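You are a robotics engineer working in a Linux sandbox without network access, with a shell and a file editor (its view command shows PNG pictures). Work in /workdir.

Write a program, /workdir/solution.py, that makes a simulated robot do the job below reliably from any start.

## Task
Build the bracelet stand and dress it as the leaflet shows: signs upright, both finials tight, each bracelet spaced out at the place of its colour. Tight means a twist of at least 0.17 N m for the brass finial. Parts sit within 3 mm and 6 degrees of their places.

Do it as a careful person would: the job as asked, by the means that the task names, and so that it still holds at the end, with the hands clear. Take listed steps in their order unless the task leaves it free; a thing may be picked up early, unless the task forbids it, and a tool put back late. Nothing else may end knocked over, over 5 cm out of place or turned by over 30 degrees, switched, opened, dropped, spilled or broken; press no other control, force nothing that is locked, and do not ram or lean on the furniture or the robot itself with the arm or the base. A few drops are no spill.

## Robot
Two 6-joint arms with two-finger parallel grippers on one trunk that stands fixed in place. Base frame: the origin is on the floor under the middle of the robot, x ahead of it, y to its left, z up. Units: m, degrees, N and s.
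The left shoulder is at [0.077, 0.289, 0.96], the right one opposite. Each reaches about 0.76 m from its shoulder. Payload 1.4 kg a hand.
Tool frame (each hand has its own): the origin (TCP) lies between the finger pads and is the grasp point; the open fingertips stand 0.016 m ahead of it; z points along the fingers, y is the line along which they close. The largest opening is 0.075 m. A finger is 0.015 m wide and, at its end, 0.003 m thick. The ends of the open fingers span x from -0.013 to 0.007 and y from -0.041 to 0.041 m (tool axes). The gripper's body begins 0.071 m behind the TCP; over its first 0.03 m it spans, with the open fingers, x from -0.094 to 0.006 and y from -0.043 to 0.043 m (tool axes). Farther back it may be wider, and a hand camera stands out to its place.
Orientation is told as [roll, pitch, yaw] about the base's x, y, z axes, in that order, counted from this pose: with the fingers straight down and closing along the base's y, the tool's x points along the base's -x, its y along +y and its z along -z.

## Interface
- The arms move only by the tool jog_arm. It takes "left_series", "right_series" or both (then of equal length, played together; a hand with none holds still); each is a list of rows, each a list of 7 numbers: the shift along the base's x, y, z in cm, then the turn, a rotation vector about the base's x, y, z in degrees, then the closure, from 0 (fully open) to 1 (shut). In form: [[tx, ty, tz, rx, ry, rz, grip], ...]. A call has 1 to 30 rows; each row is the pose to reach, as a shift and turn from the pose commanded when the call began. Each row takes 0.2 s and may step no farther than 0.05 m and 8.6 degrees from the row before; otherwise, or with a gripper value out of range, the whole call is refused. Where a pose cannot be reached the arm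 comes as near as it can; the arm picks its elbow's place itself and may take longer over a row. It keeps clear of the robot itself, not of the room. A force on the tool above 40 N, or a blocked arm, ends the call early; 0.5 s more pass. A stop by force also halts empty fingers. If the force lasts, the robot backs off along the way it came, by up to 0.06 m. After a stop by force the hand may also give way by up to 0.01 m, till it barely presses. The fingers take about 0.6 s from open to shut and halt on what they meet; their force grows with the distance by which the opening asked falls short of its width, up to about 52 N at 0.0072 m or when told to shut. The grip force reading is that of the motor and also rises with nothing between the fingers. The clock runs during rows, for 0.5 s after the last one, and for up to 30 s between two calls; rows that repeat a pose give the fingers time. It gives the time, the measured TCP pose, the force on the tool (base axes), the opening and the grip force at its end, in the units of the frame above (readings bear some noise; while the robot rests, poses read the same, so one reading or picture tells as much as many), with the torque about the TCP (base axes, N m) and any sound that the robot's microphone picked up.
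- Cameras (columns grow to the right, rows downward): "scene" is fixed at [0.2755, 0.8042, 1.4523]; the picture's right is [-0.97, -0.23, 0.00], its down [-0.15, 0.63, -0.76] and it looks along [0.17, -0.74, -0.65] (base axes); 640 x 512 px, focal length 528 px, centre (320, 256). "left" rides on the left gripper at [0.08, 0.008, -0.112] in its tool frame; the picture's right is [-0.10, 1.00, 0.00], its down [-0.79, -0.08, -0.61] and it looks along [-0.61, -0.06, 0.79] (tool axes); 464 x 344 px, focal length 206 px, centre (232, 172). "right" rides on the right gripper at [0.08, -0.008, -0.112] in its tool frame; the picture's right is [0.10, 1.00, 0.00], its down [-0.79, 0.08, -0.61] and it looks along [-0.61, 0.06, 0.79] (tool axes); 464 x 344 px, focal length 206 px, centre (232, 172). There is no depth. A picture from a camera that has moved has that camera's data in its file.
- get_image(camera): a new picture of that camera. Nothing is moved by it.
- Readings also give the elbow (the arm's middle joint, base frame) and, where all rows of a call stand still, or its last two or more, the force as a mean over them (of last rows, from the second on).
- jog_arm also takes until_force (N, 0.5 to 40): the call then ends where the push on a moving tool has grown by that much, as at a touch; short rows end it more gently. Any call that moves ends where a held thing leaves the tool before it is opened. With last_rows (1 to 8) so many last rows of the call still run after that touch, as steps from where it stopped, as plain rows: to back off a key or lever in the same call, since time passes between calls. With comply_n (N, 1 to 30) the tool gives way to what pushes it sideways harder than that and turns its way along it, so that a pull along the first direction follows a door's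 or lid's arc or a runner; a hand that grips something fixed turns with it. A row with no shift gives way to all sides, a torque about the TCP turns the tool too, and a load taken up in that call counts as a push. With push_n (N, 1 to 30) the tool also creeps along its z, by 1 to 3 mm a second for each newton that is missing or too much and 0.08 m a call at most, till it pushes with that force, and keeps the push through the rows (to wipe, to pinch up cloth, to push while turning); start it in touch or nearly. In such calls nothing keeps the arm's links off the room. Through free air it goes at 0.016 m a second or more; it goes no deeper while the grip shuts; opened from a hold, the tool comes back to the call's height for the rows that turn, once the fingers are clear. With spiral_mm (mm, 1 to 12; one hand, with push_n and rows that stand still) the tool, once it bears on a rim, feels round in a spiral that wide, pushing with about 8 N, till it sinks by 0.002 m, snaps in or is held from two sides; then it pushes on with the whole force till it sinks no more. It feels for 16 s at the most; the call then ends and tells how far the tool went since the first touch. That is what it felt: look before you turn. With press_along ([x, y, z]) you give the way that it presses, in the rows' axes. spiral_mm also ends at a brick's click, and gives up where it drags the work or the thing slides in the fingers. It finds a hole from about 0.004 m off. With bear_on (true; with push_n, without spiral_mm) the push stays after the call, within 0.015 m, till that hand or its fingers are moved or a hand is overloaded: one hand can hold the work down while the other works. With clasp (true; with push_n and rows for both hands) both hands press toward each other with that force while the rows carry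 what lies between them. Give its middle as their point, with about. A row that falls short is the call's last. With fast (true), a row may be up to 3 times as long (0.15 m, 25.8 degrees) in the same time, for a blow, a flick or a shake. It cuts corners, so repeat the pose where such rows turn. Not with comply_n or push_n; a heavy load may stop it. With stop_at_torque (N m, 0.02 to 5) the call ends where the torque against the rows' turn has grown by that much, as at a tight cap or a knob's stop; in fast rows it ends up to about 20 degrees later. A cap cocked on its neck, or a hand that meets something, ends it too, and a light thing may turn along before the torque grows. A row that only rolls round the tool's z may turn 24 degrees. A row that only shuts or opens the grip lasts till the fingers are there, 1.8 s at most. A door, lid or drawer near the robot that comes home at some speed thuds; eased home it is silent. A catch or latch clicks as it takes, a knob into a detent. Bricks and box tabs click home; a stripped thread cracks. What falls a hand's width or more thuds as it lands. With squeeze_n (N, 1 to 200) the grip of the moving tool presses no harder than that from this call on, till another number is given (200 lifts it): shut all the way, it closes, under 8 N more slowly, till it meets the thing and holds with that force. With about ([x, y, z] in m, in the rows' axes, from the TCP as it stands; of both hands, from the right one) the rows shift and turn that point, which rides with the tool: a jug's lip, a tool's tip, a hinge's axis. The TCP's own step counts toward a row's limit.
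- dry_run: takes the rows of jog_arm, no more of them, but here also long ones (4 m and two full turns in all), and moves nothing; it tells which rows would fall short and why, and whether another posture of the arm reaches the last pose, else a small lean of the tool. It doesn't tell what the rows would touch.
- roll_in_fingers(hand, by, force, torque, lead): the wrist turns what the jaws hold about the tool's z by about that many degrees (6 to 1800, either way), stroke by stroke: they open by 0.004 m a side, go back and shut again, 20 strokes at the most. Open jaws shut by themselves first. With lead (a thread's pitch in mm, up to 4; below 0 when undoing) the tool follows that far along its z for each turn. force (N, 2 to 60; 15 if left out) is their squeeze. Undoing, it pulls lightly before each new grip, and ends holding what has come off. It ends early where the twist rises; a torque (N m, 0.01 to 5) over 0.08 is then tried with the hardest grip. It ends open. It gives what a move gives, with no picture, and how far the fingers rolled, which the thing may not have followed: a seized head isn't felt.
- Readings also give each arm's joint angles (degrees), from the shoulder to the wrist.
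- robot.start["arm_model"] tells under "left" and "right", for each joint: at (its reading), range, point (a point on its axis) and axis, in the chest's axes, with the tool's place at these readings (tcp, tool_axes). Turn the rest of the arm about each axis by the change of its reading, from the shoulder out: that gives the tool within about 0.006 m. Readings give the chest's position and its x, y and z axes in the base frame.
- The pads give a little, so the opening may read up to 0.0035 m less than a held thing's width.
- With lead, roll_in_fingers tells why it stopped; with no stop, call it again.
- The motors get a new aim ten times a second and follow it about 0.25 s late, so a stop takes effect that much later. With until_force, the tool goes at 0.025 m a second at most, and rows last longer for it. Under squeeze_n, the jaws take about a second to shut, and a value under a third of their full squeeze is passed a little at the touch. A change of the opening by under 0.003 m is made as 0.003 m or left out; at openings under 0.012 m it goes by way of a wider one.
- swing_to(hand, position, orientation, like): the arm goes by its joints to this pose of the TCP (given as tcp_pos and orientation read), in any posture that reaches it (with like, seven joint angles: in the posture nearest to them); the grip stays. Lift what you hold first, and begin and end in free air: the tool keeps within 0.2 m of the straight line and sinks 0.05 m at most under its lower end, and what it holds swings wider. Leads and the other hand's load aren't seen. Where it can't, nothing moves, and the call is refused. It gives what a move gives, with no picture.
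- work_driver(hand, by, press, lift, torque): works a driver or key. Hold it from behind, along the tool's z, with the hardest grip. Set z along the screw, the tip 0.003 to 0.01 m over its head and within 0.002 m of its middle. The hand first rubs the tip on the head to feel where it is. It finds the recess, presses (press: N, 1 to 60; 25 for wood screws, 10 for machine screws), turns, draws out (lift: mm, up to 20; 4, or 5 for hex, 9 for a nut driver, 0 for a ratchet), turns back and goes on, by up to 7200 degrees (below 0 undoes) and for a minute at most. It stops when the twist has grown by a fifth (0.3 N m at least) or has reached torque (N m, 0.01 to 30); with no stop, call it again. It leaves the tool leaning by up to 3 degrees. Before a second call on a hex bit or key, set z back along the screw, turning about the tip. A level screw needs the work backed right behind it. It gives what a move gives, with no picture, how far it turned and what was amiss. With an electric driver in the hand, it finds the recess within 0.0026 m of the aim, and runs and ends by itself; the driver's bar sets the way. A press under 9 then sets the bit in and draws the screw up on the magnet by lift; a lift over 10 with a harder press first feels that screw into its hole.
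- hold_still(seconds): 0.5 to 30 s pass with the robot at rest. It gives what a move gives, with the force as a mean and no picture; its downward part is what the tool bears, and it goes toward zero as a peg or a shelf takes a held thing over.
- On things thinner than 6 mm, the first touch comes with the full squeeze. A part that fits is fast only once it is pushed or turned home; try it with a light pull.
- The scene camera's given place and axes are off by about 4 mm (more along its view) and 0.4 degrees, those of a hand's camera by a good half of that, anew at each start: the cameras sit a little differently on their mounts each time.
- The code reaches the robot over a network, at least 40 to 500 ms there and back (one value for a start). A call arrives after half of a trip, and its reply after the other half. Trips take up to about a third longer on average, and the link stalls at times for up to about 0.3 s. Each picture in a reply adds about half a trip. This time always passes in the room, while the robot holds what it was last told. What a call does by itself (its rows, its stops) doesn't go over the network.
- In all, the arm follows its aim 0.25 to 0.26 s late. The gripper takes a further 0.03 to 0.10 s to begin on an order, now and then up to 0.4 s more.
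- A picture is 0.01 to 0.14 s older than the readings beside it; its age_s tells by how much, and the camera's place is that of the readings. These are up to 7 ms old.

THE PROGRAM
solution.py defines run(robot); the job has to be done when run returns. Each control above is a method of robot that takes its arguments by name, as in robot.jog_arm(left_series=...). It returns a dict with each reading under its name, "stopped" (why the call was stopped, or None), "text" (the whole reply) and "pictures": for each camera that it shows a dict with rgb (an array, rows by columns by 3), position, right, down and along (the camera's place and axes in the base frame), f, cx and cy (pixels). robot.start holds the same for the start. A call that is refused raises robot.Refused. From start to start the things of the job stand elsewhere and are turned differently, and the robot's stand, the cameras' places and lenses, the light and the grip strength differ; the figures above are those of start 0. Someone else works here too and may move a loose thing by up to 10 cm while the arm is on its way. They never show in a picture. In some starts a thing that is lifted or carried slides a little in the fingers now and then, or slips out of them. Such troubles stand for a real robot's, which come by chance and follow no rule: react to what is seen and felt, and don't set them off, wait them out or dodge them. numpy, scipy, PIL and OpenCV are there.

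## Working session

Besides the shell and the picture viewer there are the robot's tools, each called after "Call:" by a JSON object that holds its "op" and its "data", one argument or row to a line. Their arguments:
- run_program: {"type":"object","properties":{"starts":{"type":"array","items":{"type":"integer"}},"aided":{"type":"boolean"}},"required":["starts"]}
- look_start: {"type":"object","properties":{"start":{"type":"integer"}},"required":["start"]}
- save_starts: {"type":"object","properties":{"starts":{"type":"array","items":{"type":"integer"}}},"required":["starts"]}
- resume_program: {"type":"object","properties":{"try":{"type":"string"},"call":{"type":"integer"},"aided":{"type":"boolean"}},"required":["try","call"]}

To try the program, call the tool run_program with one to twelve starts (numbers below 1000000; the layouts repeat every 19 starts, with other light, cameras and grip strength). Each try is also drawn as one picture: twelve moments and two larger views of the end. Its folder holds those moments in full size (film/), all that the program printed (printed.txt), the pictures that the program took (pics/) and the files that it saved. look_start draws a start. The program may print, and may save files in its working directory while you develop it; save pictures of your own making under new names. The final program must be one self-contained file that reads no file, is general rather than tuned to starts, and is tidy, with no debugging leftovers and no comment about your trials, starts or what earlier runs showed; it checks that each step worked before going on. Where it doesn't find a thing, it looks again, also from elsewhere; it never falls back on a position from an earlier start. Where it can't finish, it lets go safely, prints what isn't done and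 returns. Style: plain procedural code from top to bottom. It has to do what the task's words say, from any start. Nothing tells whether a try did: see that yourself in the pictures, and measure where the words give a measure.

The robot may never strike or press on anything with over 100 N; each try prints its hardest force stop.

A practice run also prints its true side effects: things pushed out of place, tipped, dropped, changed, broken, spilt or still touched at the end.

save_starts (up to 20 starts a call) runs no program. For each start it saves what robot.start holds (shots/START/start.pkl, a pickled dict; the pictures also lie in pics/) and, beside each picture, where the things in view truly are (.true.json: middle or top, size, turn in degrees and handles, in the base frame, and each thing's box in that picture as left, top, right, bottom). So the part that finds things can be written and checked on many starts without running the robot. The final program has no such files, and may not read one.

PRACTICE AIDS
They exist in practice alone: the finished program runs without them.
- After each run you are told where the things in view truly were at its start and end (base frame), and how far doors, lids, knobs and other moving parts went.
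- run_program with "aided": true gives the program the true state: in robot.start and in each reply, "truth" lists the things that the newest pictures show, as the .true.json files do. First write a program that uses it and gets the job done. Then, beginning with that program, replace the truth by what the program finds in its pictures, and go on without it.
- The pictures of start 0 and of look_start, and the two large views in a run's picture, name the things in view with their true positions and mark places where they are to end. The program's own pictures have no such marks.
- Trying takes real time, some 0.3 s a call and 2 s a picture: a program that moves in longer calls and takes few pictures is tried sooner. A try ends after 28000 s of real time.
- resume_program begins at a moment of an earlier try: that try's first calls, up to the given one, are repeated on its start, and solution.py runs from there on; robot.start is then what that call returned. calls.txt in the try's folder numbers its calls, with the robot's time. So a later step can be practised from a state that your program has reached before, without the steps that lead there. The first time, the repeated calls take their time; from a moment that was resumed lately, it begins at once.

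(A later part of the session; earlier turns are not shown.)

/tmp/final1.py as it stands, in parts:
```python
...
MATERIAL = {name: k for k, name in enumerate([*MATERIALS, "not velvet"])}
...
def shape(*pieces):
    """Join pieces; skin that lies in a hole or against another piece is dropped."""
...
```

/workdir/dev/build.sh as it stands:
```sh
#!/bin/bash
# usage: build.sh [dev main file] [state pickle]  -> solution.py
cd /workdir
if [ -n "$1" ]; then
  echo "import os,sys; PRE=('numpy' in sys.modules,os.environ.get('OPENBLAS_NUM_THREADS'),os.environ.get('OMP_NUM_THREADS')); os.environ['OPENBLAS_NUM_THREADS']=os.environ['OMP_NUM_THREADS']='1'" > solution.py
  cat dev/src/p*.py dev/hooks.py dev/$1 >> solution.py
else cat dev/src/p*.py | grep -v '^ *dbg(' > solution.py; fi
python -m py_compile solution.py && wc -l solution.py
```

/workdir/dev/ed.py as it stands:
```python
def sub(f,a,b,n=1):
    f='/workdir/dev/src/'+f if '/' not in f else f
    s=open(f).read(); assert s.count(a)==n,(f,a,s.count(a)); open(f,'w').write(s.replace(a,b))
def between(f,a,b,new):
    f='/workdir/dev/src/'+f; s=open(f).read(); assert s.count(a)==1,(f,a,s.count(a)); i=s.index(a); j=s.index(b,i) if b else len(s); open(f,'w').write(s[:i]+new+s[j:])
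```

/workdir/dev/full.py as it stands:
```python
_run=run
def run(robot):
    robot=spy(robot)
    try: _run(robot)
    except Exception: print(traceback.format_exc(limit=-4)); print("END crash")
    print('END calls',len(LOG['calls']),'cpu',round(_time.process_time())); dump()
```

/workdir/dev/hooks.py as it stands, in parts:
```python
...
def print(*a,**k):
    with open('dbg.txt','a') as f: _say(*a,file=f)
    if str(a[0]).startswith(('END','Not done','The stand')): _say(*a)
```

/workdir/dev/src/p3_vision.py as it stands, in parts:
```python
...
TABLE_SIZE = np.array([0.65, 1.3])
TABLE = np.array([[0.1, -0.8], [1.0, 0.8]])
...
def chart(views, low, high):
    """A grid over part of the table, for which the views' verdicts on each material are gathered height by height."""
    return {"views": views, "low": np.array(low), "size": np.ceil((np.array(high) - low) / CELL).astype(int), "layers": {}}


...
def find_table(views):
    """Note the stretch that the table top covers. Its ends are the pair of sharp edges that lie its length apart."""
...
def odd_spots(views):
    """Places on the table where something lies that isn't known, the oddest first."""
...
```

```bash
cd /workdir/dev && cat > tb2.py <<'E'
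import pickle,cv2,numpy as np,glob,collections
CELL=.004; R=collections.defaultdict(list)
for f in sorted(glob.glob('/tmp/tb/*.pkl')):
    out,t=pickle.load(open(f,'rb')); s=int(f.split('_')[-1][:-4])
    for top in out:
        x,y=.1+CELL*np.arange(top.shape[0]),-.9+CELL*np.arange(top.shape[1])
        bare = cv2.morphologyEx((top > 0.15).astype(np.uint8), cv2.MORPH_OPEN, np.ones((3, 3)))
        m=bare[:, np.abs(y) < 0.55].mean(1); near = x[np.argmax(m > 0.12)]
        new=x[(m<=.12)&(x<.36)].max(initial=.1)+CELL
        R[s%19].append((round(near,3),new,m[(x>near+.02)&(x<.36)].min()))
for l in sorted(R):
    a=np.array(R[l]).round(3); print(l,len(a),'near',a[:,0].min(),a[:,0].max(),'new',a[:,1].min(),a[:,1].max(),'min on table',a[:,2].min())
E
python tb2.py
```

```text
0 6 near 0.288 0.292 new 0.288 0.292 min on table 0.335
1 6 near 0.196 0.196 new 0.196 0.196 min on table 0.171
2 6 near 0.188 0.188 new 0.188 0.36 min on table 0.076
3 6 near 0.292 0.296 new 0.292 0.332 min on table 0.116
4 4 near 0.188 0.188 new 0.188 0.36 min on table 0.12
5 6 near 0.188 0.192 new 0.188 0.192 min on table 0.178
6 8 near 0.248 0.252 new 0.248 0.252 min on table 0.331
7 10 near 0.192 0.196 new 0.192 0.196 min on table 0.229
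8 10 near 0.244 0.248 new 0.244 0.352 min on table 0.029
9 6 near 0.148 0.164 new 0.156 0.348 min on table 0.0
10 8 near 0.244 0.248 new 0.244 0.248 min on table 0.218
11 8 near 0.228 0.232 new 0.228 0.232 min on table 0.185
12 8 near 0.292 0.292 new 0.292 0.292 min on table 0.284
13 4 near 0.24 0.24 new 0.24 0.24 min on table 0.236
14 4 near 0.184 0.184 new 0.184 0.184 min on table 0.265
15 8 near 0.192 0.196 new 0.192 0.196 min on table 0.138
16 8 near 0.228 0.232 new 0.228 0.232 min on table 0.207
17 6 near 0.288 0.292 new 0.288 0.36 min on table 0.105
18 4 near 0.244 0.248 new 0.244 0.36 min on table 0.109
```

```bash
cd /workdir/dev && rm -f /tmp/o.png && python - <<'E'
import pickle,cv2,numpy as np,glob
F=[f for f in sorted(glob.glob('/tmp/tb/*.pkl')) if int(f.split('_')[-1][:-4])%19==9]; print(F)
r=[]
for f in F:
    out,t=pickle.load(open(f,'rb'))
    im=np.vstack([np.clip(128+o[::-1,::-1]*200,0,255).astype(np.uint8) for o in out]); im=cv2.cvtColor(im,cv2.COLOR_GRAY2BGR)
    cv2.putText(im,f[8:],(5,15),0,.5,(0,0,255),1); r.append(np.pad(im,((3,3),(3,3),(0,0))))
cv2.imwrite('/tmp/o.png',np.hstack(r))
E
```

```text
['/tmp/tb/61_66.pkl', '/tmp/tb/63_104.pkl', '/tmp/tb/66_123.pkl']
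```

View /tmp/o.png

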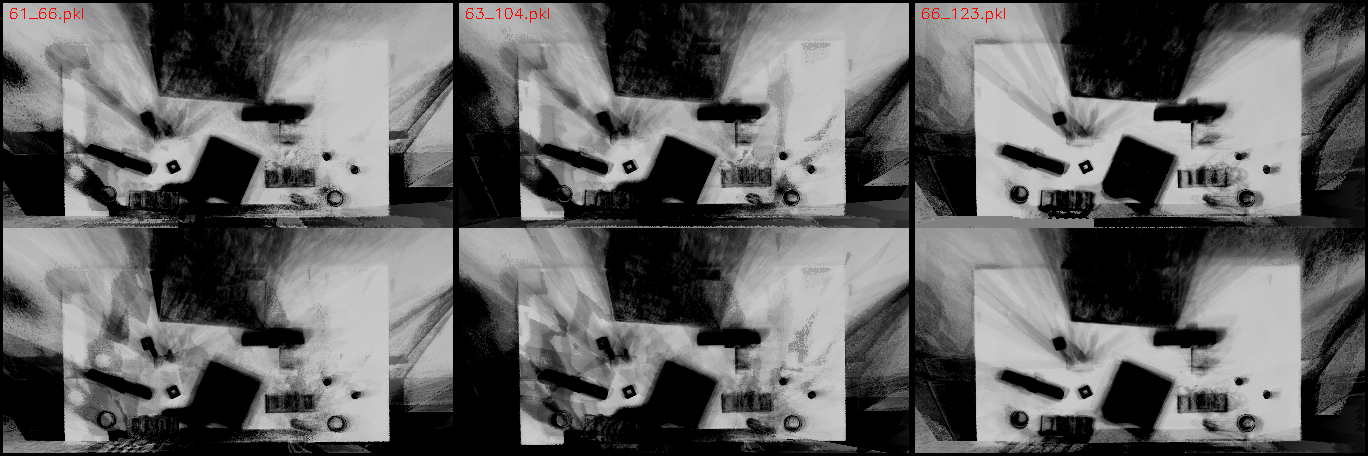

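```bash
cd /workdir/dev && cat > tb2.py <<'E'
import pickle,cv2,numpy as np,glob,collections
CELL=.004; R=collections.defaultdict(list)
for f in sorted(glob.glob('/tmp/tb/*.pkl')):
    out,t=pickle.load(open(f,'rb')); s=int(f.split('_')[-1][:-4])
    for top in out:
        x,y=.1+CELL*np.arange(top.shape[0]),-.9+CELL*np.arange(top.shape[1])
        across=top[(x>.3)&(x<.55)].mean(0); rise=across[4:]-across[:-4]; n=325; sc=rise[:-n]-rise[n:]; j=sc.argmax(); o1=sc[np.abs(np.arange(len(sc))-j)>4].max()
        along=top[x<.45,j+2:j+2+n].mean(1); rise=along[4:]-along[:-4]; k=rise.argmax(); other=rise[np.abs(np.arange(len(rise))-k)>4].max()
        R[s%19].append((y[j+2],sc[j],o1,x[k+2],rise[k],other,rise[k]-other))
for l in sorted(R):
    a=np.array(R[l]).round(3); print(l,len(a),'right',a[:,0].min(),a[:,0].max(),a[:,1].min(),a[:,2].max(),'| near',a[:,3].min(),a[:,3].max(),'score min',a[:,4].min(),'rival max',a[:,5].max(),'margin',a[:,6].min())
E
python tb2.py
```

```text
0 6 right -0.7 -0.696 1.437 0.18 | near 0.28 0.284 score min 0.899 rival max 0.133 margin 0.776
1 6 right -0.656 -0.648 1.363 0.171 | near 0.196 0.196 score min 0.718 rival max 0.233 margin 0.508
2 6 right -0.656 -0.648 1.222 0.133 | near 0.184 0.184 score min 0.748 rival max 0.198 margin 0.601
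3 6 right -0.504 -0.504 1.913 0.256 | near 0.288 0.288 score min 0.831 rival max 0.091 margin 0.742
4 4 right -0.6 -0.596 1.371 0.3 | near 0.184 0.184 score min 0.778 rival max 0.129 margin 0.67
5 6 right -0.604 -0.6 1.271 0.235 | near 0.188 0.192 score min 0.768 rival max 0.212 margin 0.603
6 8 right -0.548 -0.544 1.617 0.22 | near 0.248 0.248 score min 0.966 rival max 0.128 margin 0.856
7 10 right -0.656 -0.652 1.309 0.227 | near 0.192 0.192 score min 0.743 rival max 0.158 margin 0.604
8 10 right -0.6 -0.596 1.213 0.266 | near 0.24 0.244 score min 0.912 rival max 0.105 margin 0.823
9 6 right -0.648 -0.64 1.092 0.147 | near 0.144 0.196 score min 0.24 rival max 0.209 margin 0.048
10 8 right -0.704 -0.7 1.236 0.264 | near 0.24 0.244 score min 0.935 rival max 0.1 margin 0.888
11 8 right -0.548 -0.544 1.542 0.272 | near 0.228 0.228 score min 1.041 rival max 0.08 margin 0.968
12 8 right -0.552 -0.544 1.615 0.192 | near 0.284 0.288 score min 0.899 rival max 0.102 margin 0.807
13 4 right -0.548 -0.544 1.542 0.157 | near 0.232 0.236 score min 1.064 rival max 0.143 margin 0.926
14 4 right -0.648 -0.644 1.391 0.164 | near 0.18 0.18 score min 0.812 rival max 0.203 margin 0.615
15 8 right -0.6 -0.596 1.153 0.207 | near 0.192 0.192 score min 0.756 rival max 0.193 margin 0.599
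16 8 right -0.556 -0.552 1.472 0.178 | near 0.228 0.232 score min 0.934 rival max 0.081 margin 0.862
17 6 right -0.608 -0.6 1.248 0.202 | near 0.284 0.284 score min 0.826 rival max 0.16 margin 0.688
18 4 right -0.6 -0.596 1.321 0.137 | near 0.24 0.244 score min 1.083 rival max 0.137 margin 0.946
```

```bash
cd /workdir/dev && for v in "np.percentile(top[x<.45,j+2:j+2+n],85,axis=1)" "np.maximum(top[x<.45,j+2:j+2+n],0).mean(1)" "(top[x<.45,j+2:j+2+n]>.15).mean(1)"; do echo "$v"; sed "s|along=top\[x<.45,j+2:j+2+n\].mean(1)|along=$v|" tb2.py > /tmp/tb3.py; python /tmp/tb3.py | cut -d'|' -f2 | awk '{printf "%s-%s %s/%s; ",$2,$3,$6,$9}'; echo; done
```

```text
np.percentile(top[x<.45,j+2:j+2+n],85,axis=1)
0.284-0.284 0.876/0.248; 0.196-0.196 0.96/0.101; 0.184-0.188 0.999/0.118; 0.284-0.288 1.047/0.127; 0.188-0.192 0.968/0.077; 0.188-0.192 0.697/0.143; 0.248-0.248 1.099/0.146; 0.188-0.196 0.747/0.252; 0.24-0.24 1.066/0.192; 0.136-0.144 0.256/0.275; 0.24-0.244 1.097/0.21; 0.224-0.228 1.035/0.109; 0.28-0.284 0.912/0.244; 0.232-0.236 1.078/0.085; 0.18-0.18 0.968/0.14; 0.188-0.196 0.909/0.324; 0.224-0.228 1.069/0.062; 0.284-0.284 0.905/0.16; 0.24-0.244 1.097/0.243; 
np.maximum(top[x<.45,j+2:j+2+n],0).mean(1)
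0.288-0.292 0.185/0.061; 0.196-0.196 0.17/0.047; 0.184-0.184 0.175/0.058; 0.288-0.292 0.126/0.039; 0.184-0.184 0.202/0.036; 0.188-0.192 0.157/0.054; 0.248-0.252 0.213/0.051; 0.192-0.192 0.167/0.042; 0.244-0.244 0.16/0.047; 0.144-0.192 0.059/0.055; 0.244-0.244 0.218/0.053; 0.228-0.232 0.227/0.043; 0.288-0.292 0.175/0.027; 0.236-0.24 0.262/0.071; 0.176-0.18 0.161/0.049; 0.188-0.192 0.17/0.06; 0.228-0.232 0.18/0.024; 0.288-0.288 0.154/0.073; 0.24-0.248 0.263/0.036; 
(top[x<.45,j+2:j+2+n]>.15).mean(1)
0.284-0.296 0.652/0.249; 0.196-0.196 0.529/0.197; 0.184-0.184 0.548/0.203; 0.288-0.292 0.422/0.148; 0.184-0.188 0.628/0.129; 0.188-0.192 0.523/0.2; 0.248-0.252 0.665/0.185; 0.192-0.196 0.532/0.188; 0.24-0.244 0.48/0.191; 0.144-0.192 0.178/0.194; 0.244-0.244 0.698/0.194; 0.224-0.228 0.717/0.157; 0.284-0.296 0.557/0.123; 0.236-0.24 0.822/0.265; 0.176-0.184 0.532/0.197; 0.188-0.196 0.526/0.228; 0.228-0.232 0.591/0.102; 0.284-0.292 0.523/0.271; 0.24-0.248 0.892/0.142; 
```

```bash
cd /workdir/dev && export OMP_NUM_THREADS=1 OPENBLAS_NUM_THREADS=1 && python - <<'E'
from ed import *
between('p3_vision.py','def find_table(views):','def odd_spots(views):','''def find_table(views):
    """Note the stretch that the table top covers, by its sharp edges: the two ends, which lie its length apart, and the front."""
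    grid, length = chart(views, (0.1, -0.9), (0.55, 0.9)), round(TABLE_SIZE[1] / CELL)
    top = layer(grid, 0)[MATERIAL["table"]]
    across = top[round(0.2 / CELL):].mean(0)
    rise = across[4:] - across[:-4]
    end = 2 + np.argmax(rise[:-length] - rise[length:])
    along = np.percentile(top[:round(0.3 / CELL), end:end + length], 85, axis=1)
    corner = grid["low"] + CELL * np.array([3 + np.argmax(along[4:] - along[:-4]), end])
    TABLE[:] = corner, corner + TABLE_SIZE


''')
E
cat > /tmp/tb4.py <<'E'
exec(open('/workdir/dev/lib.py').read())
import collections; R=collections.defaultdict(list)
for f in sorted(glob.glob('/tmp/tb/*.pkl')):
    out,t=pickle.load(open(f,'rb')); s=int(f.split('_')[-1][:-4])
    for top in out:
        def layer(grid,level): return {MATERIAL['table']:top[:grid['size'][0],:grid['size'][1]]}
        find_table([]); R[s%19].append(np.r_[TABLE.ravel(),t[0,0]])
for l in sorted(R): a=np.array(R[l]).round(3); print(l,a.min(0),a.max(0))
E
python /tmp/tb4.py; timeout 500 python rp6.py 68:136 66:127
```

```text
0 [ 0.288 -0.7    0.938  0.6    0.292] [ 0.288 -0.696  0.938  0.604  0.292]
1 [ 0.2   -0.656  0.85   0.644  0.196] [ 0.2   -0.648  0.85   0.652  0.196]
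2 [ 0.188 -0.656  0.838  0.644  0.188] [ 0.192 -0.648  0.842  0.652  0.188]
3 [ 0.288 -0.504  0.938  0.796  0.292] [ 0.292 -0.504  0.942  0.796  0.296]
4 [ 0.192 -0.6    0.842  0.7    0.188] [ 0.196 -0.596  0.846  0.704  0.188]
5 [ 0.192 -0.604  0.842  0.696  0.188] [ 0.196 -0.6    0.846  0.7    0.192]
6 [ 0.252 -0.548  0.902  0.752  0.252] [ 0.252 -0.544  0.902  0.756  0.252]
7 [ 0.192 -0.656  0.842  0.644  0.192] [ 0.2   -0.652  0.85   0.648  0.196]
8 [ 0.244 -0.6    0.894  0.7    0.244] [ 0.244 -0.596  0.894  0.704  0.248]
9 [ 0.14  -0.648  0.79   0.652  0.148] [ 0.148 -0.64   0.798  0.66   0.156]
10 [ 0.244 -0.704  0.894  0.596  0.248] [ 0.248 -0.7    0.898  0.6    0.248]
11 [ 0.228 -0.548  0.878  0.752  0.232] [ 0.232 -0.544  0.882  0.756  0.232]
12 [ 0.284 -0.552  0.934  0.748  0.292] [ 0.288 -0.544  0.938  0.756  0.292]
13 [ 0.236 -0.548  0.886  0.752  0.24 ] [ 0.24  -0.544  0.89   0.756  0.24 ]
14 [ 0.184 -0.648  0.834  0.652  0.184] [ 0.184 -0.644  0.834  0.656  0.184]
15 [ 0.192 -0.6    0.842  0.7    0.196] [ 0.2   -0.596  0.85   0.704  0.196]
16 [ 0.228 -0.556  0.878  0.744  0.228] [ 0.232 -0.552  0.882  0.748  0.232]
17 [ 0.288 -0.608  0.938  0.692  0.292] [ 0.288 -0.6    0.938  0.7    0.292]
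18 [ 0.244 -0.6    0.894  0.7    0.248] [ 0.248 -0.596  0.898  0.704  0.248]
68:136 34s leaf 0.51/0.00 tall 0.58/0.00 bar 0.66/0.00 red  0.49/0.00 brac 0.54/0.50 tray 0.47/0.13 brac 0.57/0.05 coll 0.58/0.00 fini 0.69/0.00 | [] []
66:127 36s leaf 0.30/0.00 tall 0.47/0.16 bar 0.59/0.00 red  0.62/0.00 brac 0.57/0.24 tray 0.62/0.00 coll 0.55/0.00 fini 0.70/0.05 | [] []
```

```bash
cd /workdir/dev && ./build.sh && cp ../solution.py /tmp/final1.py && python unused.py /tmp/final1.py; ./build.sh full.py
```

```text
2786 solution.py
max line 140 0
2935 solution.py
```

Call:
{"op": "run_program", "data": {
  "starts": [136,141,142,143,144,145,146]
}}

```text
start 136: the program ran to its end; ended at 3918 s after 1535 calls; force stops 0; side effects: none; picture: runs/069_start136/film.png
truly, at the start (base frame, m): weighted stand base middle [0.553, 0.125, 0.754], turned 0.0 degrees; short oak post middle [0.605, 0.35, 0.809], turned -90.0 degrees; square brass collar middle [0.724, 0.613, 0.744], turned 103.0 degrees; velvet bar middle [0.424, 0.28, 0.763], turned 0.0 degrees; tall oak post middle [0.605, 0.41, 0.852], turned -90.0 degrees; square brass collar middle [0.652, 0.275, 0.744], turned 32.0 degrees; velvet bar middle [0.492, -0.127, 0.763], turned -91.0 degrees; sign plate middle [0.61, -0.095, 0.773], turned -90.0 degrees; sign plate middle [0.65, -0.095, 0.773], turned -90.0 degrees; sign plate middle [0.57, -0.095, 0.773], turned -90.0 degrees; wide laced bracelet middle [0.385, -0.174, 0.778], turned -90.0 degrees; wide laced bracelet middle [0.362, 0.362, 0.778], turned -92.0 degrees; wide laced bracelet middle [0.537, 0.439, 0.772], turned 26.0 degrees; wide laced bracelet middle [0.355, 0.064, 0.75], turned 12.0 degrees; wide laced bracelet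 middle [0.363, 0.409, 0.778], turned -92.0 degrees; wide laced bracelet middle [0.438, 0.598, 0.75], turned 164.0 degrees
truly, at the end (base frame, m): weighted stand base middle [0.407, 0.062, 0.754], turned -90.0 degrees; square brass collar middle [0.377, 0.061, 0.772], turned 0.0 degrees; velvet bar middle [0.377, 0.061, 0.84], turned -91.0 degrees; tall oak post middle [0.473, 0.062, 0.852], turned -89.0 degrees; square brass collar middle [0.473, 0.062, 0.772], turned -90.0 degrees; velvet bar middle [0.474, 0.062, 0.925], turned -89.0 degrees; sign plate middle [0.321, 0.125, 0.773], turned -90.0 degrees; sign plate middle [0.322, 0.06, 0.773], turned -90.0 degrees; sign plate middle [0.321, -0.004, 0.773], turned -89.0 degrees; wide laced bracelet middle [0.378, 0.15, 0.833], turned -90.0 degrees; wide laced bracelet middle [0.378, 0.108, 0.833], turned -91.0 degrees; wide laced bracelet middle [0.378, 0.017, 0.833], turned -88.0 degrees; wide laced bracelet middle [0.377, -0.028, 0.833], turned 93.0 degrees; wide laced bracelet middle [0.472, 0.149, 0.918], turned 91.0 degrees; wide laced bracelet middle [0.474, 0.108, 0.918], turned 91.0 degrees; wide laced bracelet middle [0.475, 0.015, 0.918], turned -89.0 degrees
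The stand is built and dressed.
END calls 1535 cpu 229

start 141: the program ran to its end; ended at 3082 s after 1184 calls; force stops 0; side effects: none; picture: runs/069_start141/film.png
truly, at the start (base frame, m): weighted stand base middle [0.493, 0.034, 0.754], turned 89.0 degrees; short oak post middle [0.555, 0.25, 0.809], turned -90.0 degrees; square brass collar middle [0.521, 0.557, 0.744], turned 116.0 degrees; velvet bar middle [0.456, 0.333, 0.763], turned 90.0 degrees; tall oak post middle [0.555, 0.31, 0.852], turned -90.0 degrees; square brass collar middle [0.655, 0.244, 0.744], turned 64.0 degrees; velvet bar middle [0.458, -0.223, 0.763], turned -94.0 degrees; sign plate middle [0.56, -0.195, 0.773], turned -90.0 degrees; sign plate middle [0.6, -0.195, 0.773], turned -90.0 degrees; sign plate middle [0.52, -0.195, 0.773], turned -90.0 degrees; wide laced bracelet middle [0.31, -0.247, 0.778], turned -84.0 degrees; wide laced bracelet middle [0.357, 0.21, 0.75], turned 46.0 degrees; wide laced bracelet middle [0.335, 0.374, 0.778], turned -90.0 degrees; wide laced bracelet middle [0.314, 0.018, 0.75], turned 37.0 degrees; wide laced bracelet middle [0.245, 0.267, 0.75], turned 171.0 degrees; wide laced bracelet middle [0.263, 0.455, 0.75], turned 171.0 degrees
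truly, at the end (base frame, m): weighted stand base middle [0.37, -0.004, 0.754], turned -90.0 degrees; square brass collar middle [0.34, -0.004, 0.772], turned -1.0 degrees; velvet bar middle [0.436, -0.004, 0.925], turned -90.0 degrees; tall oak post middle [0.436, -0.004, 0.852], turned -90.0 degrees; square brass collar middle [0.437, -0.004, 0.772], turned -1.0 degrees; velvet bar middle [0.34, -0.004, 0.84], turned -91.0 degrees; sign plate middle [0.285, 0.06, 0.773], turned -90.0 degrees; sign plate middle [0.284, -0.004, 0.773], turned -90.0 degrees; sign plate middle [0.284, -0.068, 0.773], turned -90.0 degrees; wide laced bracelet middle [0.342, 0.085, 0.833], turned -91.0 degrees; wide laced bracelet middle [0.342, 0.042, 0.833], turned 89.0 degrees; wide laced bracelet middle [0.337, -0.05, 0.833], turned 89.0 degrees; wide laced bracelet middle [0.34, -0.092, 0.833], turned -90.0 degrees; wide laced bracelet middle [0.437, 0.086, 0.918], turned 90.0 degrees; wide laced bracelet middle [0.435, 0.042, 0.918], turned 90.0 degrees; wide laced bracelet middle [0.437, -0.05, 0.918], turned 90.0 degrees
The stand is built and dressed.
END calls 1184 cpu 187

start 142: the program ran to its end; ended at 3292 s after 1365 calls; force stops 0; side effects: none; picture: runs/069_start142/film.png
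truly, at the start (base frame, m): weighted stand base middle [0.321, 0.006, 0.754], turned -24.0 degrees; short oak post middle [0.455, 0.2, 0.809], turned -90.0 degrees; square brass collar middle [0.538, 0.313, 0.744], turned -162.0 degrees; velvet bar middle [0.371, 0.417, 0.763], turned -109.0 degrees; tall oak post middle [0.455, 0.26, 0.852], turned -90.0 degrees; square brass collar middle [0.345, 0.211, 0.744], turned 115.0 degrees; velvet bar middle [0.54, -0.187, 0.763], turned 91.0 degrees; sign plate middle [0.46, -0.245, 0.773], turned -90.0 degrees; sign plate middle [0.5, -0.245, 0.773], turned -90.0 degrees; sign plate middle [0.42, -0.245, 0.773], turned -90.0 degrees; wide laced bracelet middle [0.295, -0.277, 0.778], turned -89.0 degrees; wide laced bracelet middle [0.207, 0.22, 0.778], turned -94.0 degrees; wide laced bracelet middle [0.214, 0.316, 0.778], turned -94.0 degrees; wide laced bracelet middle [0.203, -0.281, 0.772], turned -21.0 degrees; wide laced bracelet middle [0.211, 0.268, 0.778], turned -94.0 degrees; wide laced bracelet middle [0.239, 0.474, 0.75], turned 7.0 degrees
truly, at the end (base frame, m): weighted stand base middle [0.357, -0.005, 0.754], turned -90.0 degrees; square brass collar middle [0.423, -0.005, 0.772], turned 89.0 degrees; velvet bar middle [0.326, -0.004, 0.84], turned 91.0 degrees; tall oak post middle [0.423, -0.005, 0.852], turned -89.0 degrees; square brass collar middle [0.327, -0.005, 0.772], turned 179.0 degrees; velvet bar middle [0.422, -0.005, 0.925], turned 91.0 degrees; sign plate middle [0.271, 0.061, 0.773], turned -90.0 degrees; sign plate middle [0.271, -0.005, 0.773], turned -91.0 degrees; sign plate middle [0.27, -0.069, 0.773], turned -90.0 degrees; wide laced bracelet middle [0.326, 0.085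, 0.833], turned -90.0 degrees; wide laced bracelet middle [0.326, 0.04, 0.833], turned -90.0 degrees; wide laced bracelet middle [0.329, -0.048, 0.833], turned -91.0 degrees; wide laced bracelet middle [0.423, 0.085, 0.918], turned 91.0 degrees; wide laced bracelet middle [0.423, 0.041, 0.918], turned 91.0 degrees; wide laced bracelet middle [0.425, -0.051, 0.918], turned -89.0 degrees; wide laced bracelet middle [0.422, -0.095, 0.918], turned -91.0 degrees
The stand is built and dressed.
END calls 1365 cpu 220

start 143: the program ran to its end; ended at 2850 s after 1103 calls; force stops 0; side effects: none; picture: runs/069_start143/film.png
truly, at the start (base frame, m): weighted stand base middle [0.475, -0.05, 0.754], turned -90.0 degrees; short oak post middle [0.555, 0.15, 0.809], turned -90.0 degrees; square brass collar middle [0.472, 0.117, 0.744], turned -2.0 degrees; velvet bar middle [0.649, 0.014, 0.763], turned 81.0 degrees; tall oak post middle [0.555, 0.21, 0.852], turned -90.0 degrees; square brass collar middle [0.443, 0.45, 0.744], turned -141.0 degrees; velvet bar middle [0.455, -0.321, 0.763], turned -97.0 degrees; sign plate middle [0.56, -0.295, 0.773], turned -90.0 degrees; sign plate middle [0.6, -0.295, 0.773], turned -90.0 degrees; sign plate middle [0.52, -0.295, 0.773], turned -90.0 degrees; wide laced bracelet middle [0.347, -0.405, 0.778], turned -84.0 degrees; wide laced bracelet middle [0.305, 0.091, 0.75], turned 88.0 degrees; wide laced bracelet middle [0.429, 0.305, 0.75], turned -20.0 degrees; wide laced bracelet middle [0.305, -0.187, 0.75], turned -149.0 degrees; wide laced bracelet middle [0.474, 0.201, 0.772], turned -149.0 degrees; wide laced bracelet middle [0.311, 0.331, 0.778], turned -90.0 degrees
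truly, at the end (base frame, m): weighted stand base middle [0.367, -0.015, 0.754], turned -89.0 degrees; square brass collar middle [0.337, -0.016, 0.772], turned 0.0 degrees; velvet bar middle [0.432, -0.014, 0.925], turned 91.0 degrees; tall oak post middle [0.433, -0.014, 0.852], turned -179.0 degrees; square brass collar middle [0.433, -0.014, 0.772], turned -179.0 degrees; velvet bar middle [0.336, -0.015, 0.84], turned -90.0 degrees; sign plate middle [0.28, 0.047, 0.773], turned -89.0 degrees; sign plate middle [0.281, -0.017, 0.773], turned -89.0 degrees; sign plate middle [0.282, -0.081, 0.773], turned -89.0 degrees; wide laced bracelet middle [0.335, 0.073, 0.833], turned 90.0 degrees; wide laced bracelet middle [0.336, 0.031, 0.833], turned 90.0 degrees; wide laced bracelet middle [0.337, -0.059, 0.833], turned 90.0 degrees; wide laced bracelet middle [0.335, -0.105, 0.833], turned -90.0 degrees; wide laced bracelet middle [0.431, 0.077, 0.918], turned 91.0 degrees; wide laced bracelet middle [0.432, 0.031, 0.918], turned 90.0 degrees; wide laced bracelet middle [0.433, -0.059, 0.918], turned -89.0 degrees
The stand is built and dressed.
END calls 1103 cpu 174

start 144: the program ran to its end; ended at 2277 s after 786 calls; force stops 0; side effects: none; picture: runs/069_start144/film.png
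truly, at the start (base frame, m): weighted stand base middle [0.418, 0.103, 0.754], turned 86.0 degrees; short oak post middle [0.555, 0.3, 0.809], turned -90.0 degrees; square brass collar middle [0.464, 0.305, 0.744], turned -80.0 degrees; velvet bar middle [0.574, 0.528, 0.763], turned 79.0 degrees; tall oak post middle [0.555, 0.36, 0.852], turned -90.0 degrees; square brass collar middle [0.691, 0.242, 0.744], turned -92.0 degrees; velvet bar middle [0.457, -0.215, 0.763], turned -91.0 degrees; sign plate middle [0.56, -0.145, 0.773], turned -90.0 degrees; sign plate middle [0.6, -0.145, 0.773], turned -90.0 degrees; sign plate middle [0.52, -0.145, 0.773], turned -90.0 degrees; wide laced bracelet middle [0.261, -0.267, 0.75], turned -180.0 degrees; wide laced bracelet middle [0.347, 0.264, 0.778], turned -75.0 degrees; wide laced bracelet middle [0.273, 0.53, 0.772], turned 178.0 degrees; wide laced bracelet middle [0.347, -0.064, 0.75], turned -157.0 degrees; wide laced bracelet middle [0.335, 0.311, 0.778], turned -75.0 degrees; wide laced bracelet middle [0.417, 0.6, 0.75], turned -12.0 degrees
truly, at the end (base frame, m): weighted stand base middle [0.418, 0.103, 0.754], turned 86.0 degrees; short oak post middle [0.555, 0.3, 0.809], turned -90.0 degrees; velvet bar middle [0.574, 0.528, 0.763], turned 79.0 degrees; tall oak post middle [0.555, 0.36, 0.852], turned -90.0 degrees; square brass collar middle [0.691, 0.242, 0.744], turned -92.0 degrees; velvet bar middle [0.457, -0.215, 0.763], turned -91.0 degrees; sign plate middle [0.6, -0.145, 0.773], turned -90.0 degrees; wide laced bracelet middle [0.261, -0.267, 0.75], turned -180.0 degrees; wide laced bracelet middle [0.347, 0.264, 0.778], turned -75.0 degrees; wide laced bracelet middle [0.273,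 0.53, 0.772], turned 178.0 degrees; wide laced bracelet middle [0.347, -0.064, 0.75], turned -157.0 degrees; wide laced bracelet middle [0.335, 0.311, 0.778], turned -75.0 degrees; wide laced bracelet middle [0.417, 0.6, 0.75], turned -12.0 degrees; wide laced bracelet middle [0.335, -0.176, 0.778], turned -90.0 degrees; wide laced bracelet middle [0.401, -0.262, 0.772], turned 1.0 degrees; brass finial middle [0.625, -0.218, 0.751], turned -20.0 degrees
Not done: black sign, red sign, cream sign, tall post, short post, collar, collar, bar, bar, finial, finial, yellow bracelet, teal bracelet, purple bracelet, orange bracelet, white bracelet, red bracelet, blue bracelet, green bracelet
END calls 786 cpu 278

start 145: the program ran to its end; ended at 3057 s after 1200 calls; force stops 0; side effects: none; picture: runs/069_start145/film.png
truly, at the start (base frame, m): weighted stand base middle [0.446, 0.121, 0.754], turned -178.0 degrees; short oak post middle [0.605, 0.3, 0.809], turned -90.0 degrees; square brass collar middle [0.756, 0.316, 0.744], turned 127.0 degrees; velvet bar middle [0.553, 0.404, 0.763], turned -92.0 degrees; tall oak post middle [0.605, 0.36, 0.852], turned -90.0 degrees; square brass collar middle [0.63, 0.508, 0.744], turned -39.0 degrees; velvet bar middle [0.483, -0.177, 0.763], turned -93.0 degrees; sign plate middle [0.61, -0.145, 0.773], turned -90.0 degrees; sign plate middle [0.65, -0.145, 0.773], turned -90.0 degrees; sign plate middle [0.57, -0.145, 0.773], turned -90.0 degrees; wide laced bracelet middle [0.387, -0.228, 0.778], turned -96.0 degrees; wide laced bracelet middle [0.357, 0.321, 0.772], turned 176.0 degrees; wide laced bracelet middle [0.44, 0.426, 0.778], turned -84.0 degrees; wide laced bracelet middle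 [0.325, -0.049, 0.75], turned -89.0 degrees; wide laced bracelet middle [0.445, 0.378, 0.778], turned -84.0 degrees; wide laced bracelet middle [0.383, 0.568, 0.75], turned -82.0 degrees
truly, at the end (base frame, m): weighted stand base middle [0.404, 0.061, 0.754], turned -89.0 degrees; square brass collar middle [0.374, 0.06, 0.772], turned 0.0 degrees; velvet bar middle [0.375, 0.06, 0.84], turned 90.0 degrees; tall oak post middle [0.47, 0.062, 0.852], turned -89.0 degrees; square brass collar middle [0.47, 0.062, 0.772], turned -90.0 degrees; velvet bar middle [0.47, 0.062, 0.925], turned -89.0 degrees; sign plate middle [0.318, 0.123, 0.773], turned -89.0 degrees; sign plate middle [0.319, 0.059, 0.773], turned -89.0 degrees; sign plate middle [0.319, -0.005, 0.773], turned -89.0 degrees; wide laced bracelet middle [0.376, 0.15, 0.833], turned -90.0 degrees; wide laced bracelet middle [0.373, 0.106, 0.833], turned 91.0 degrees; wide laced bracelet middle [0.373, 0.014, 0.833], turned 91.0 degrees; wide laced bracelet middle [0.375, -0.029, 0.833], turned -90.0 degrees; wide laced bracelet middle [0.47, 0.152, 0.918], turned -89.0 degrees; wide laced bracelet middle [0.47, 0.105, 0.918], turned 91.0 degrees; wide laced bracelet middle [0.471, 0.016, 0.918], turned -88.0 degrees
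The stand is built and dressed.
END calls 1200 cpu 194

start 146: the program ran to its end; ended at 1779 s after 638 calls; force stops 0; side effects: none; picture: runs/069_start146/film.png
truly, at the start (base frame, m): weighted stand base middle [0.398, 0.117, 0.754], turned 104.0 degrees; short oak post middle [0.555, 0.3, 0.809], turned -90.0 degrees; square brass collar middle [0.725, 0.489, 0.744], turned -170.0 degrees; velvet bar middle [0.643, 0.275, 0.763], turned -97.0 degrees; tall oak post middle [0.555, 0.36, 0.852], turned -90.0 degrees; square brass collar middle [0.482, 0.308, 0.744], turned 173.0 degrees; velvet bar middle [0.444, -0.348, 0.763], turned -73.0 degrees; sign plate middle [0.56, -0.145, 0.773], turned -90.0 degrees; sign plate middle [0.6, -0.145, 0.773], turned -90.0 degrees; sign plate middle [0.52, -0.145, 0.773], turned -90.0 degrees; wide laced bracelet middle [0.326, -0.207, 0.778], turned -92.0 degrees; wide laced bracelet middle [0.41, 0.319, 0.75], turned -15.0 degrees; wide laced bracelet middle [0.458, 0.42, 0.75], turned 91.0 degrees; wide laced bracelet middle [0.441, -0.107, 0.75], turned 97.0 degrees; wide laced bracelet middle [0.263, 0.407, 0.75], turned -179.0 degrees; wide laced bracelet middle [0.31, 0.581, 0.75], turned 10.0 degrees
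truly, at the end (base frame, m): weighted stand base middle [0.459, 0.047, 0.754], turned -89.0 degrees; short oak post middle [0.555, 0.3, 0.809], turned -90.0 degrees; square brass collar middle [0.725, 0.489, 0.744], turned -170.0 degrees; velvet bar middle [0.643, 0.275, 0.763], turned -97.0 degrees; tall oak post middle [0.555, 0.36, 0.852], turned -90.0 degrees; square brass collar middle [0.482, 0.308, 0.744], turned 173.0 degrees; velvet bar middle [0.444, -0.348, 0.763], turned -73.0 degrees; sign plate middle [0.561, -0.145, 0.773], turned -90.0 degrees; sign plate middle [0.373, 0.046, 0.773], turned -89.0 degrees; sign plate middle [0.374, -0.019, 0.773], turned -89.0 degrees; wide laced bracelet middle [0.326, -0.207, 0.778], turned -92.0 degrees; wide laced bracelet middle [0.41, 0.319, 0.75], turned -15.0 degrees; wide laced bracelet middle [0.458, 0.42, 0.75], turned 91.0 degrees; wide laced bracelet middle [0.441, -0.107, 0.75], turned 97.0 degrees; wide laced bracelet middle [0.263, 0.407, 0.75], turned -179.0 degrees; wide laced bracelet middle [0.31, 0.581, 0.75], turned 10.0 degrees
Not done: cream sign, tall post, short post, collar, collar, bar, bar, finial, finial, yellow bracelet, teal bracelet, purple bracelet, orange bracelet, white bracelet, red bracelet, blue bracelet, green bracelet
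END calls 638 cpu 333
```

```bash
cd /workdir/runs; cat 069_start144/printed.txt | tail -20; cut -c1-170 069_start144/dbg.txt | head -150
```

```text
Not done: black sign, red sign, cream sign, tall post, short post, collar, collar, bar, bar, finial, finial, yellow bracelet, teal bracelet, purple bracelet, orange bracelet, white bracelet, red bracelet, blue bracelet, green bracelet
END calls 786 cpu 278
  follow None None [0.408 -0.260 0.760] 3
  follow None None [0.420 0.648 0.760] 3
  follow None None [0.264 0.540 0.760] 3
  follow None None [0.604 0.676 0.760] 3
  follow None None [0.236 0.500 0.760] 3
  follow None None [0.584 0.388 0.760] 3
  follow None None [0.604 0.532 0.760] 3
  follow None None [0.608 0.584 0.760] 3
  follow None None [0.636 0.708 0.760] 3
  follow None None [0.404 -0.260 0.760] 3
  follow None None [0.608 0.580 0.760] 3
  follow None None [0.616 0.660 0.760] 3
  follow None None [0.404 -0.260 0.760] 3
  follow None None [0.608 0.664 0.760] 3
  follow None None [0.272 0.544 0.760] 3
not found: tray 2
  follow None None [0.408 -0.260 0.760] 3
  follow None None [0.420 0.648 0.760] 3
  follow None None [0.256 0.576 0.760] 3
  follow None None [0.276 0.548 0.760] 3
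  follow None None [0.608 0.676 0.760] 3
  follow None None [0.588 0.388 0.760] 3
  follow None None [0.604 0.560 0.760] 3
  follow None None [0.444 0.628 0.760] 3
  follow None None [0.612 0.612 0.760] 3
  follow None None [0.616 0.668 0.760] 3
  follow None None [0.408 -0.260 0.760] 3
  follow None None [0.272 0.548 0.760] 3
  follow None None [0.612 0.672 0.760] 3
  follow None None [0.408 -0.260 0.760] 3
  follow None None [0.272 0.548 0.760] 3
not found: tray 2
  follow bracelet upright [0.329 -0.173 0.775] 3
  follow None None [0.408 -0.260 0.760] 3
  follow None None [0.264 0.540 0.760] 3
  follow None None [0.416 0.648 0.760] 3
  follow None None [0.584 0.388 0.760] 3
  follow None None [0.604 0.672 0.760] 3
  follow None None [0.684 0.252 0.760] 3
  follow None None [0.600 0.540 0.760] 3
  follow None None [0.580 0.328 0.760] 3
  follow None None [0.388 0.600 0.760] 3
  follow None None [0.272 0.544 0.760] 3
  follow None None [0.408 -0.260 0.760] 3
  follow None None [0.600 0.556 0.760] 3
  follow None None [0.268 0.544 0.760] 3
  follow None None [0.604 0.568 0.760] 3
  follow None None [0.408 -0.260 0.760] 3
not found: tray 2
the things on the table can't be made out
Not done: black sign, red sign, cream sign, tall post, short post, collar, collar, bar, bar, finial, finial, yellow bracelet, teal bracelet, purple bracelet, orange brace
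END calls 786 cpu 278
```

```bash
cd /workdir/runs && cat 069_start146/printed.txt | tail -30; cut -c1-190 069_start146/dbg.txt | head -190
```

```text
Not done: cream sign, tall post, short post, collar, collar, bar, bar, finial, finial, yellow bracelet, teal bracelet, purple bracelet, orange bracelet, white bracelet, red bracelet, blue bracelet, green bracelet
END calls 638 cpu 333
@ 0 step black sign call 140 shot 61 cpu 64
@ 1 face call 140 shot 61 cpu 64
  slide [0.4 0.1 -165.5] [0.465 0.040 0.000] {}
  base [0.365 -0.035 0.018] 0.74
  at [-0.5 1.1 -1.5 0.0 0.1 0.2] left 0.0275 84 90
  width 0.0275 0.0275
  lag [0.9 -0.2 -0.8 0.3 0.4 -1.5]
  lag [1.1 1.3 -0.4 0.2 0.1 -1.5]
  lag [1.6 0.6 -0.8 0.1 0.2 -1.8]
  lag [1.0 1.6 -0.5 0.2 0.1 -1.4]
  lag [-0.2 3.5 -0.5 0.1 0.2 -1.8]
  lag [-1.8 3.3 -0.6 0.2 0.0 -1.9]
  lag [-2.2 2.5 0.1 -0.0 0.2 -1.1]
  lag [-1.8 4.4 0.0 0.7 0.3 -1.0]
  base [-0.0 2.6 -0.3] 0.76
@ 2 face call 159 shot 63 cpu 66
  slide [0.4 0.1 -1.3] [0.465 0.040 0.000] {}
  base [-0.1 1.2 -0.0] 0.76
  at [-0.8 0.3 -1.2 -0.1 -0.1 0.1] left 0.0635 9 9
  width 0.0634 0.0635
  lag [-4.2 5.7 -1.3 1.0 0.5 0.6]
  base [-1.4 3.5 0.7] 0.76
  take black sign ('right', 6) [0.601 -0.143 0.773] tool z [0.503 0.004 -0.864]
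  seen [-0.6 0.3 -0.1 0.0 -0.0 -0.4] 0.6967
  seen [-0.1 0.4 -0.1 0.0 -0.0 -0.3] 0.6968
  at [2.9 1.7 1.5 0.3 -0.6 0.1]
  width 0.0528 0.054
  hold [-3.1 0.0 1.0 0.0 -0.2 -0.3] 0.5947 0.3732 0.0528
@ 3 hover black sign call 184 shot 68 cpu 67
  hold [0.3 0.0 -0.4 0.0 0.4 -0.2] 0.5918 0.5819 0.0528
  base [0.5 -0.8 -0.1 0.1 -0.0 -0.1] 0.8824 150
  ways [0.2 0.2 0.4 0.3]
  catch [1.000 -1.000] [-2.0 1.8 3.1]
     .. [-1.9 1.4 -2.2] [7.6 14.2 0.1]
     .. [0.6 -2.3 -7.3] [7.9 14.1 0.0]
     .. [2.3 -3.2 -6.7] [7.9 -0.2 -0.3]
     .. [-0.1 -1.3 -12.0] [-0.155 0.516 -0.569]
  sunk [0.5 -1.6 -1.5 -0.3 0.3 -0.0]
  base [0.2 -0.3 0.3 0.2 -0.1 0.1] 0.8974 192
  CHECK black sign [0.257 -0.161 -0.397] 0.195 0.5185 0.5185 0.5185
@ 4 step red sign call 195 shot 70 cpu 67
  take red sign ('right', 6) [0.522 -0.143 0.773] tool z [0.502 -0.001 -0.865]
  seen [-0.5 -0.1 -0.2 -0.0 -0.0 0.3] 0.6227
  seen [-0.4 -0.2 -0.2 0.0 -0.0 -0.1] 0.6018
  at [-0.4 -0.3 0.9 -0.1 0.1 -0.1]
  width 0.053 0.054
  hold [-0.6 0.0 0.3 0.0 -1.4 -0.1] 0.6098 0.4379 0.053
@ 5 hover red sign call 205 shot 73 cpu 68
  hold [0.0 0.0 -0.0 -0.0 0.0 -0.0] 0.7001 0.7001 0.053
  base [0.2 -0.2 0.1 0.2 -0.1 0.1] 0.915 150
  ways [1.4 0.9 1.6 1.0]
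  catch [1.000 -1.000] [-0.7 1.6 3.1]
     .. [-3.8 0.7 -1.2] [7.6 14.2 0.1]
     .. [-0.0 -3.0 -6.2] [7.7 14.0 -0.0]
     .. [1.4 -3.5 -5.7] [7.8 0.0 -0.4]
     .. [-0.2 -1.8 -11.2] [-0.005 0.515 -0.422]
  sunk [-0.5 -2.0 -1.0 -0.2 0.3 -0.0]
  base [0.5 0.7 0.4 0.2 -0.0 0.2] 0.9607 175
  CHECK red sign [-0.393 -0.490 -0.046] 0.1455 0.4706 0.4706 0.4706
@ 6 step cream sign call 216 shot 75 cpu 69
  take cream sign ('right', 6) [0.562 -0.140 0.773] tool z [0.503 -0.009 -0.864]
  seen [-0.5 -0.4 -0.1 0.0 -0.0 -0.1] 0.03267
@ 7 step cream sign call 220 shot 76 cpu 69
  stayed cream sign [-1.6 -3.2 -0.1 0.0 -0.0 1.6] 0.3898
     fits lying 0.42 leaning 0.32 leaning 0.27 leaning 0.20
  candidate cream sign 0.4318 lying [0.511 -0.025 0.742] -> 0.4168 lying [0.507 -0.024 0.742]
     fits leaning 0.54 leaning 0.42 caught 0.41 leaning 0.40
  candidate cream sign 0.3965 caught [0.562 -0.143 0.773] -> 0.3581 leaning [0.561 -0.143 0.774]
     fits leaning 0.41 leaning 0.27 lying 0.25 leaning 0.23
  candidate cream sign 0.3427 lying [0.592 -0.145 0.742] -> 0.408 leaning [0.584 -0.144 0.750]
     fits leaning 0.66 lying 0.61 leaning 0.56 leaning 0.54
  candidate cream sign 0.5853 lying [0.325 0.329 0.742] -> 0.6074 lying [0.325 0.339 0.742]
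  FOUND cream sign lying [0.325 0.339 0.742] axes x [0.000 0.000 -1.000] z [1.000 0.005 0.000]
cream sign: the cream sign is out of reach
@ 8 step cream sign call 315 shot 120 cpu 110
  stayed cream sign [0.4 -0.8 -0.0 0.0 -0.0 0.0] 0.5746
cream sign: the cream sign is out of reach
@ 9 step cream sign call 321 shot 123 cpu 115
  stayed cream sign [0.0 -0.2 0.0 -0.0 0.0 -0.2] 0.3265
     fits leaning 0.51 caught 0.44 lying 0.41 leaning 0.37
  candidate cream sign 0.5679 caught [0.325 0.335 0.742] -> 0.512 leaning [0.335 0.348 0.746]
  FOUND cream sign leaning [0.335 0.348 0.746] axes x [-0.004 -0.215 -0.977] z [0.998 -0.059 0.009]
cream sign: the cream sign is out of reach
@ 10 step cream sign call 340 shot 132 cpu 140
  stayed cream sign [-1.1 0.7 0.0 -0.0 0.0 2.7] 0.3886
cream sign: the cream sign is out of reach
@ 11 step cream sign call 346 shot 135 cpu 153
  stayed cream sign [0.5 0.4 0.0 -0.0 0.0 1.0] 0.5007
cream sign: the cream sign is out of reach
@ 12 step cream sign call 352 shot 138 cpu 165
  stayed cream sign [-0.4 -0.7 0.1 -0.0 -0.0 0.3] 0.452
cream sign: the cream sign is out of reach
@ 13 step cream sign call 358 shot 141 cpu 176
  stayed cream sign [0.8 1.2 -0.0 -0.0 -0.0 0.3] 0.5132
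cream sign: the cream sign is out of reach
@ 14 step cream sign call 364 shot 144 cpu 187
  stayed cream sign [-1.4 -1.3 0.1 -0.0 0.0 -0.1] 0.4333
     fits leaning 0.54 leaning 0.51 leaning 0.51 lying 0.39
  candidate cream sign 0.6166 lying [0.325 0.332 0.742] -> 0.3875 leaning [0.326 0.338 0.741]
     fits leaning 0.69 leaning 0.45 lying 0.42 leaning 0.41
  candidate cream sign 0.467 lying [0.663 0.336 0.742] -> 0.4153 lying [0.666 0.338 0.742]
     fits leaning 0.62 lying 0.43 leaning 0.41 lying 0.41
  candidate cream sign 0.4302 lying [0.654 0.241 0.742] -> 0.4322 lying [0.654 0.238 0.742]
     fits leaning 0.44 leaning 0.33 lying 0.31 lying 0.28
  candidate cream sign 0.377 lying [0.548 -0.013 0.742] -> 0.3057 lying [0.527 -0.022 0.742]
     fits leaning 0.40 lying 0.16 leaning 0.14 leaning 0.13
  candidate cream sign 0.3 leaning [0.248 0.480 0.760] -> 0.1563 lying [0.269 0.459 0.742]
     fits leaning 0.41 leaning 0.34 leaning 0.30 upright 0.11
  candidate cream sign 0.3 leaning [0.392 0.368 0.760] -> 0.2965 leaning [0.339 0.385 0.767]
     fits leaning 0.32 leaning 0.17 leaning 0.06 lying -0.01
  candidate cream sign 0.3 leaning [0.480 0.472 0.760] -> 0.1735 leaning [0.470 0.421 0.766]
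  FOUND cream sign lying [0.654 0.238 0.742] axes x [-0.000 -0.000 -1.000] z [-0.990 0.143 0.000]
cream sign: the cream sign is out of reach
@ 15 step cream sign call 465 shot 191 cpu 231
     fits leaning 0.58 leaning 0.54 leaning 0.53 lying 0.52
  candidate cream sign 0.5113 lying [0.648 0.180 0.742] -> 0.5834 leaning [0.661 0.199 0.759]
  FOUND cream sign leaning [0.661 0.199 0.759] axes x [-0.770 0.083 -0.632] z [0.615 -0.166 -0.771]
cream sign: the cream sign is out of reach
@ 16 step cream sign call 473 shot 194 cpu 247
  stayed cream sign [-0.1 -1.8 -0.0 -0.0 -0.0 -0.5] 0.07899
     fits leaning 0.49 leaning 0.39 leaning 0.38 lying 0.18
  candidate cream sign 0.2495 caught [0.660 0.200 0.758] -> 0.1757 lying [0.634 0.182 0.742]
     fits lying 0.54 leaning 0.50 lying 0.47 leaning 0.39
  candidate cream sign 0.5847 lying [0.325 0.346 0.742] -> 0.4191 lying [0.325 0.331 0.742]
     fits leaning 0.49 lying 0.44 leaning 0.40 leaning 0.26
  candidate cream sign 0.5031 lying [0.325 0.375 0.742] -> 0.4438 lying [0.325 0.362 0.742]
     fits leaning 0.46 lying 0.44 lying 0.35 leaning 0.28
  candidate cream sign 0.4675 lying [0.324 0.475 0.742] -> 0.444 lying [0.326 0.459 0.742]
     fits leaning 0.41 leaning 0.41 leaning 0.35 upright 0.05
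  candidate cream sign 0.3 leaning [0.688 0.256 0.760] -> 0.4054 leaning [0.705 0.207 0.764]
     fits leaning 0.27 leaning 0.26 lying 0.15 leaning 0.08
  candidate cream sign 0.3 leaning [0.624 0.396 0.760] -> 0.1466 lying [0.614 0.374 0.742]
     fits leaning 0.11 leaning 0.10 leaning 0.10 lying 0.01
  candidate cream sign 0.3 leaning [0.408 0.480 0.760] -> 0.01088 lying [0.403 0.455 0.742]
  FOUND cream sign lying [0.326 0.459 0.742] axes x [0.000 -0.000 -1.000] z [0.997 -0.073 0.000]
cream sign: the cream sign is out of reach
@ 17 step cream sign call 583 shot 244 cpu 289
  stayed cream sign [0.0 0.2 -0.0 -0.0 -0.0 0.4] 0.3208
cream sign: the cream sign is out of reach
@ 18 step cream sign call 589 shot 247 cpu 294
  stayed cream sign [-1.1 0.0 -0.0 -0.0 -0.0 3.6] 0.4831
cream sign: the cream sign is out of reach
@ 19 step cream sign call 595 shot 250 cpu 298
  stayed cream sign [-0.4 -0.2 -0.0 -0.0 -0.0 0.5] 0.4369
cream sign: the cream sign is out of reach
@ 20 step cream sign call 601 shot 253 cpu 303
  stayed cream sign [0.1 -0.3 0.0 0.0 -0.0 0.1] 0.5928
cream sign: the cream sign is out of reach
@ 21 step cream sign call 607 shot 256 cpu 308
  stayed cream sign [-0.4 -0.6 -0.0 0.0 -0.0 -0.0] 0.571
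cream sign: the cream sign is out of reach
@ 22 step cream sign call 613 shot 259 cpu 313
  stayed cream sign [0.2 -0.3 0.0 0.0 0.0 -0.0] 0.6191
     fits leaning 0.56 lying 0.54 leaning 0.51 leaning 0.39
  candidate cream sign 0.5477 lying [0.325 0.372 0.742] -> 0.5402 lying [0.325 0.379 0.742]
  FOUND cream sign lying [0.325 0.379 0.742] axes x [-0.000 0.000 -1.000] z [1.000 -0.008 -0.000]
cream sign: the cream sign is out of reach
@ 23 step cream sign call 631 shot 268 cpu 329
  stayed cream sign [0.1 0.2 0.0 -0.0 0.0 0.6] 0.5896
cream sign: the cream sign is out of reach
Not done: cream sign, tall post, short post, collar, collar, bar, bar, finial, finial, yellow bracelet, teal bracelet, purple bracelet, orange bracelet, white bracelet, red bracelet, blue br
END calls 638 cpu 333
```

```bash
cd /workdir/dev && export OMP_NUM_THREADS=1 OPENBLAS_NUM_THREADS=1 && cat sh1.py && rm -f /tmp/o.png && python sh1.py 69:146 "[63,64,65,70,71,75,76,77,78,79,80,81]" 464
```

```text
from lib import *
L=run_log(*map(int,sys.argv[1].split(':'))); ims=[]
idx=eval(sys.argv[2]) if len(sys.argv)>2 else range(len(L['shots']))
size=float(sys.argv[3]) if len(sys.argv)>3 else .06
for i in idx:
    p=L['shots'][i]; v=shot_view(p); h=p['cam']; T=v['eye']@inv(camera_on(h))
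    items=[(t['kind'],T@p['hold'] if t['state']=='held' else t['pose']) for n,t in p['things'].items() if n not in('trunk','leaflet') and (t['state']=='held' or gap(t['pose'],T)[0]<.2)]
    im=np.ascontiguousarray(zoom(v,items if len(sys.argv)<5 else [],put(T,[[0,0,.02]])[0],size,330)); cv2.putText(im,str(i),(3,14),0,.5,(255,0,0)); ims.append(im)
save(grid(ims,4),'/tmp/o.png')
```

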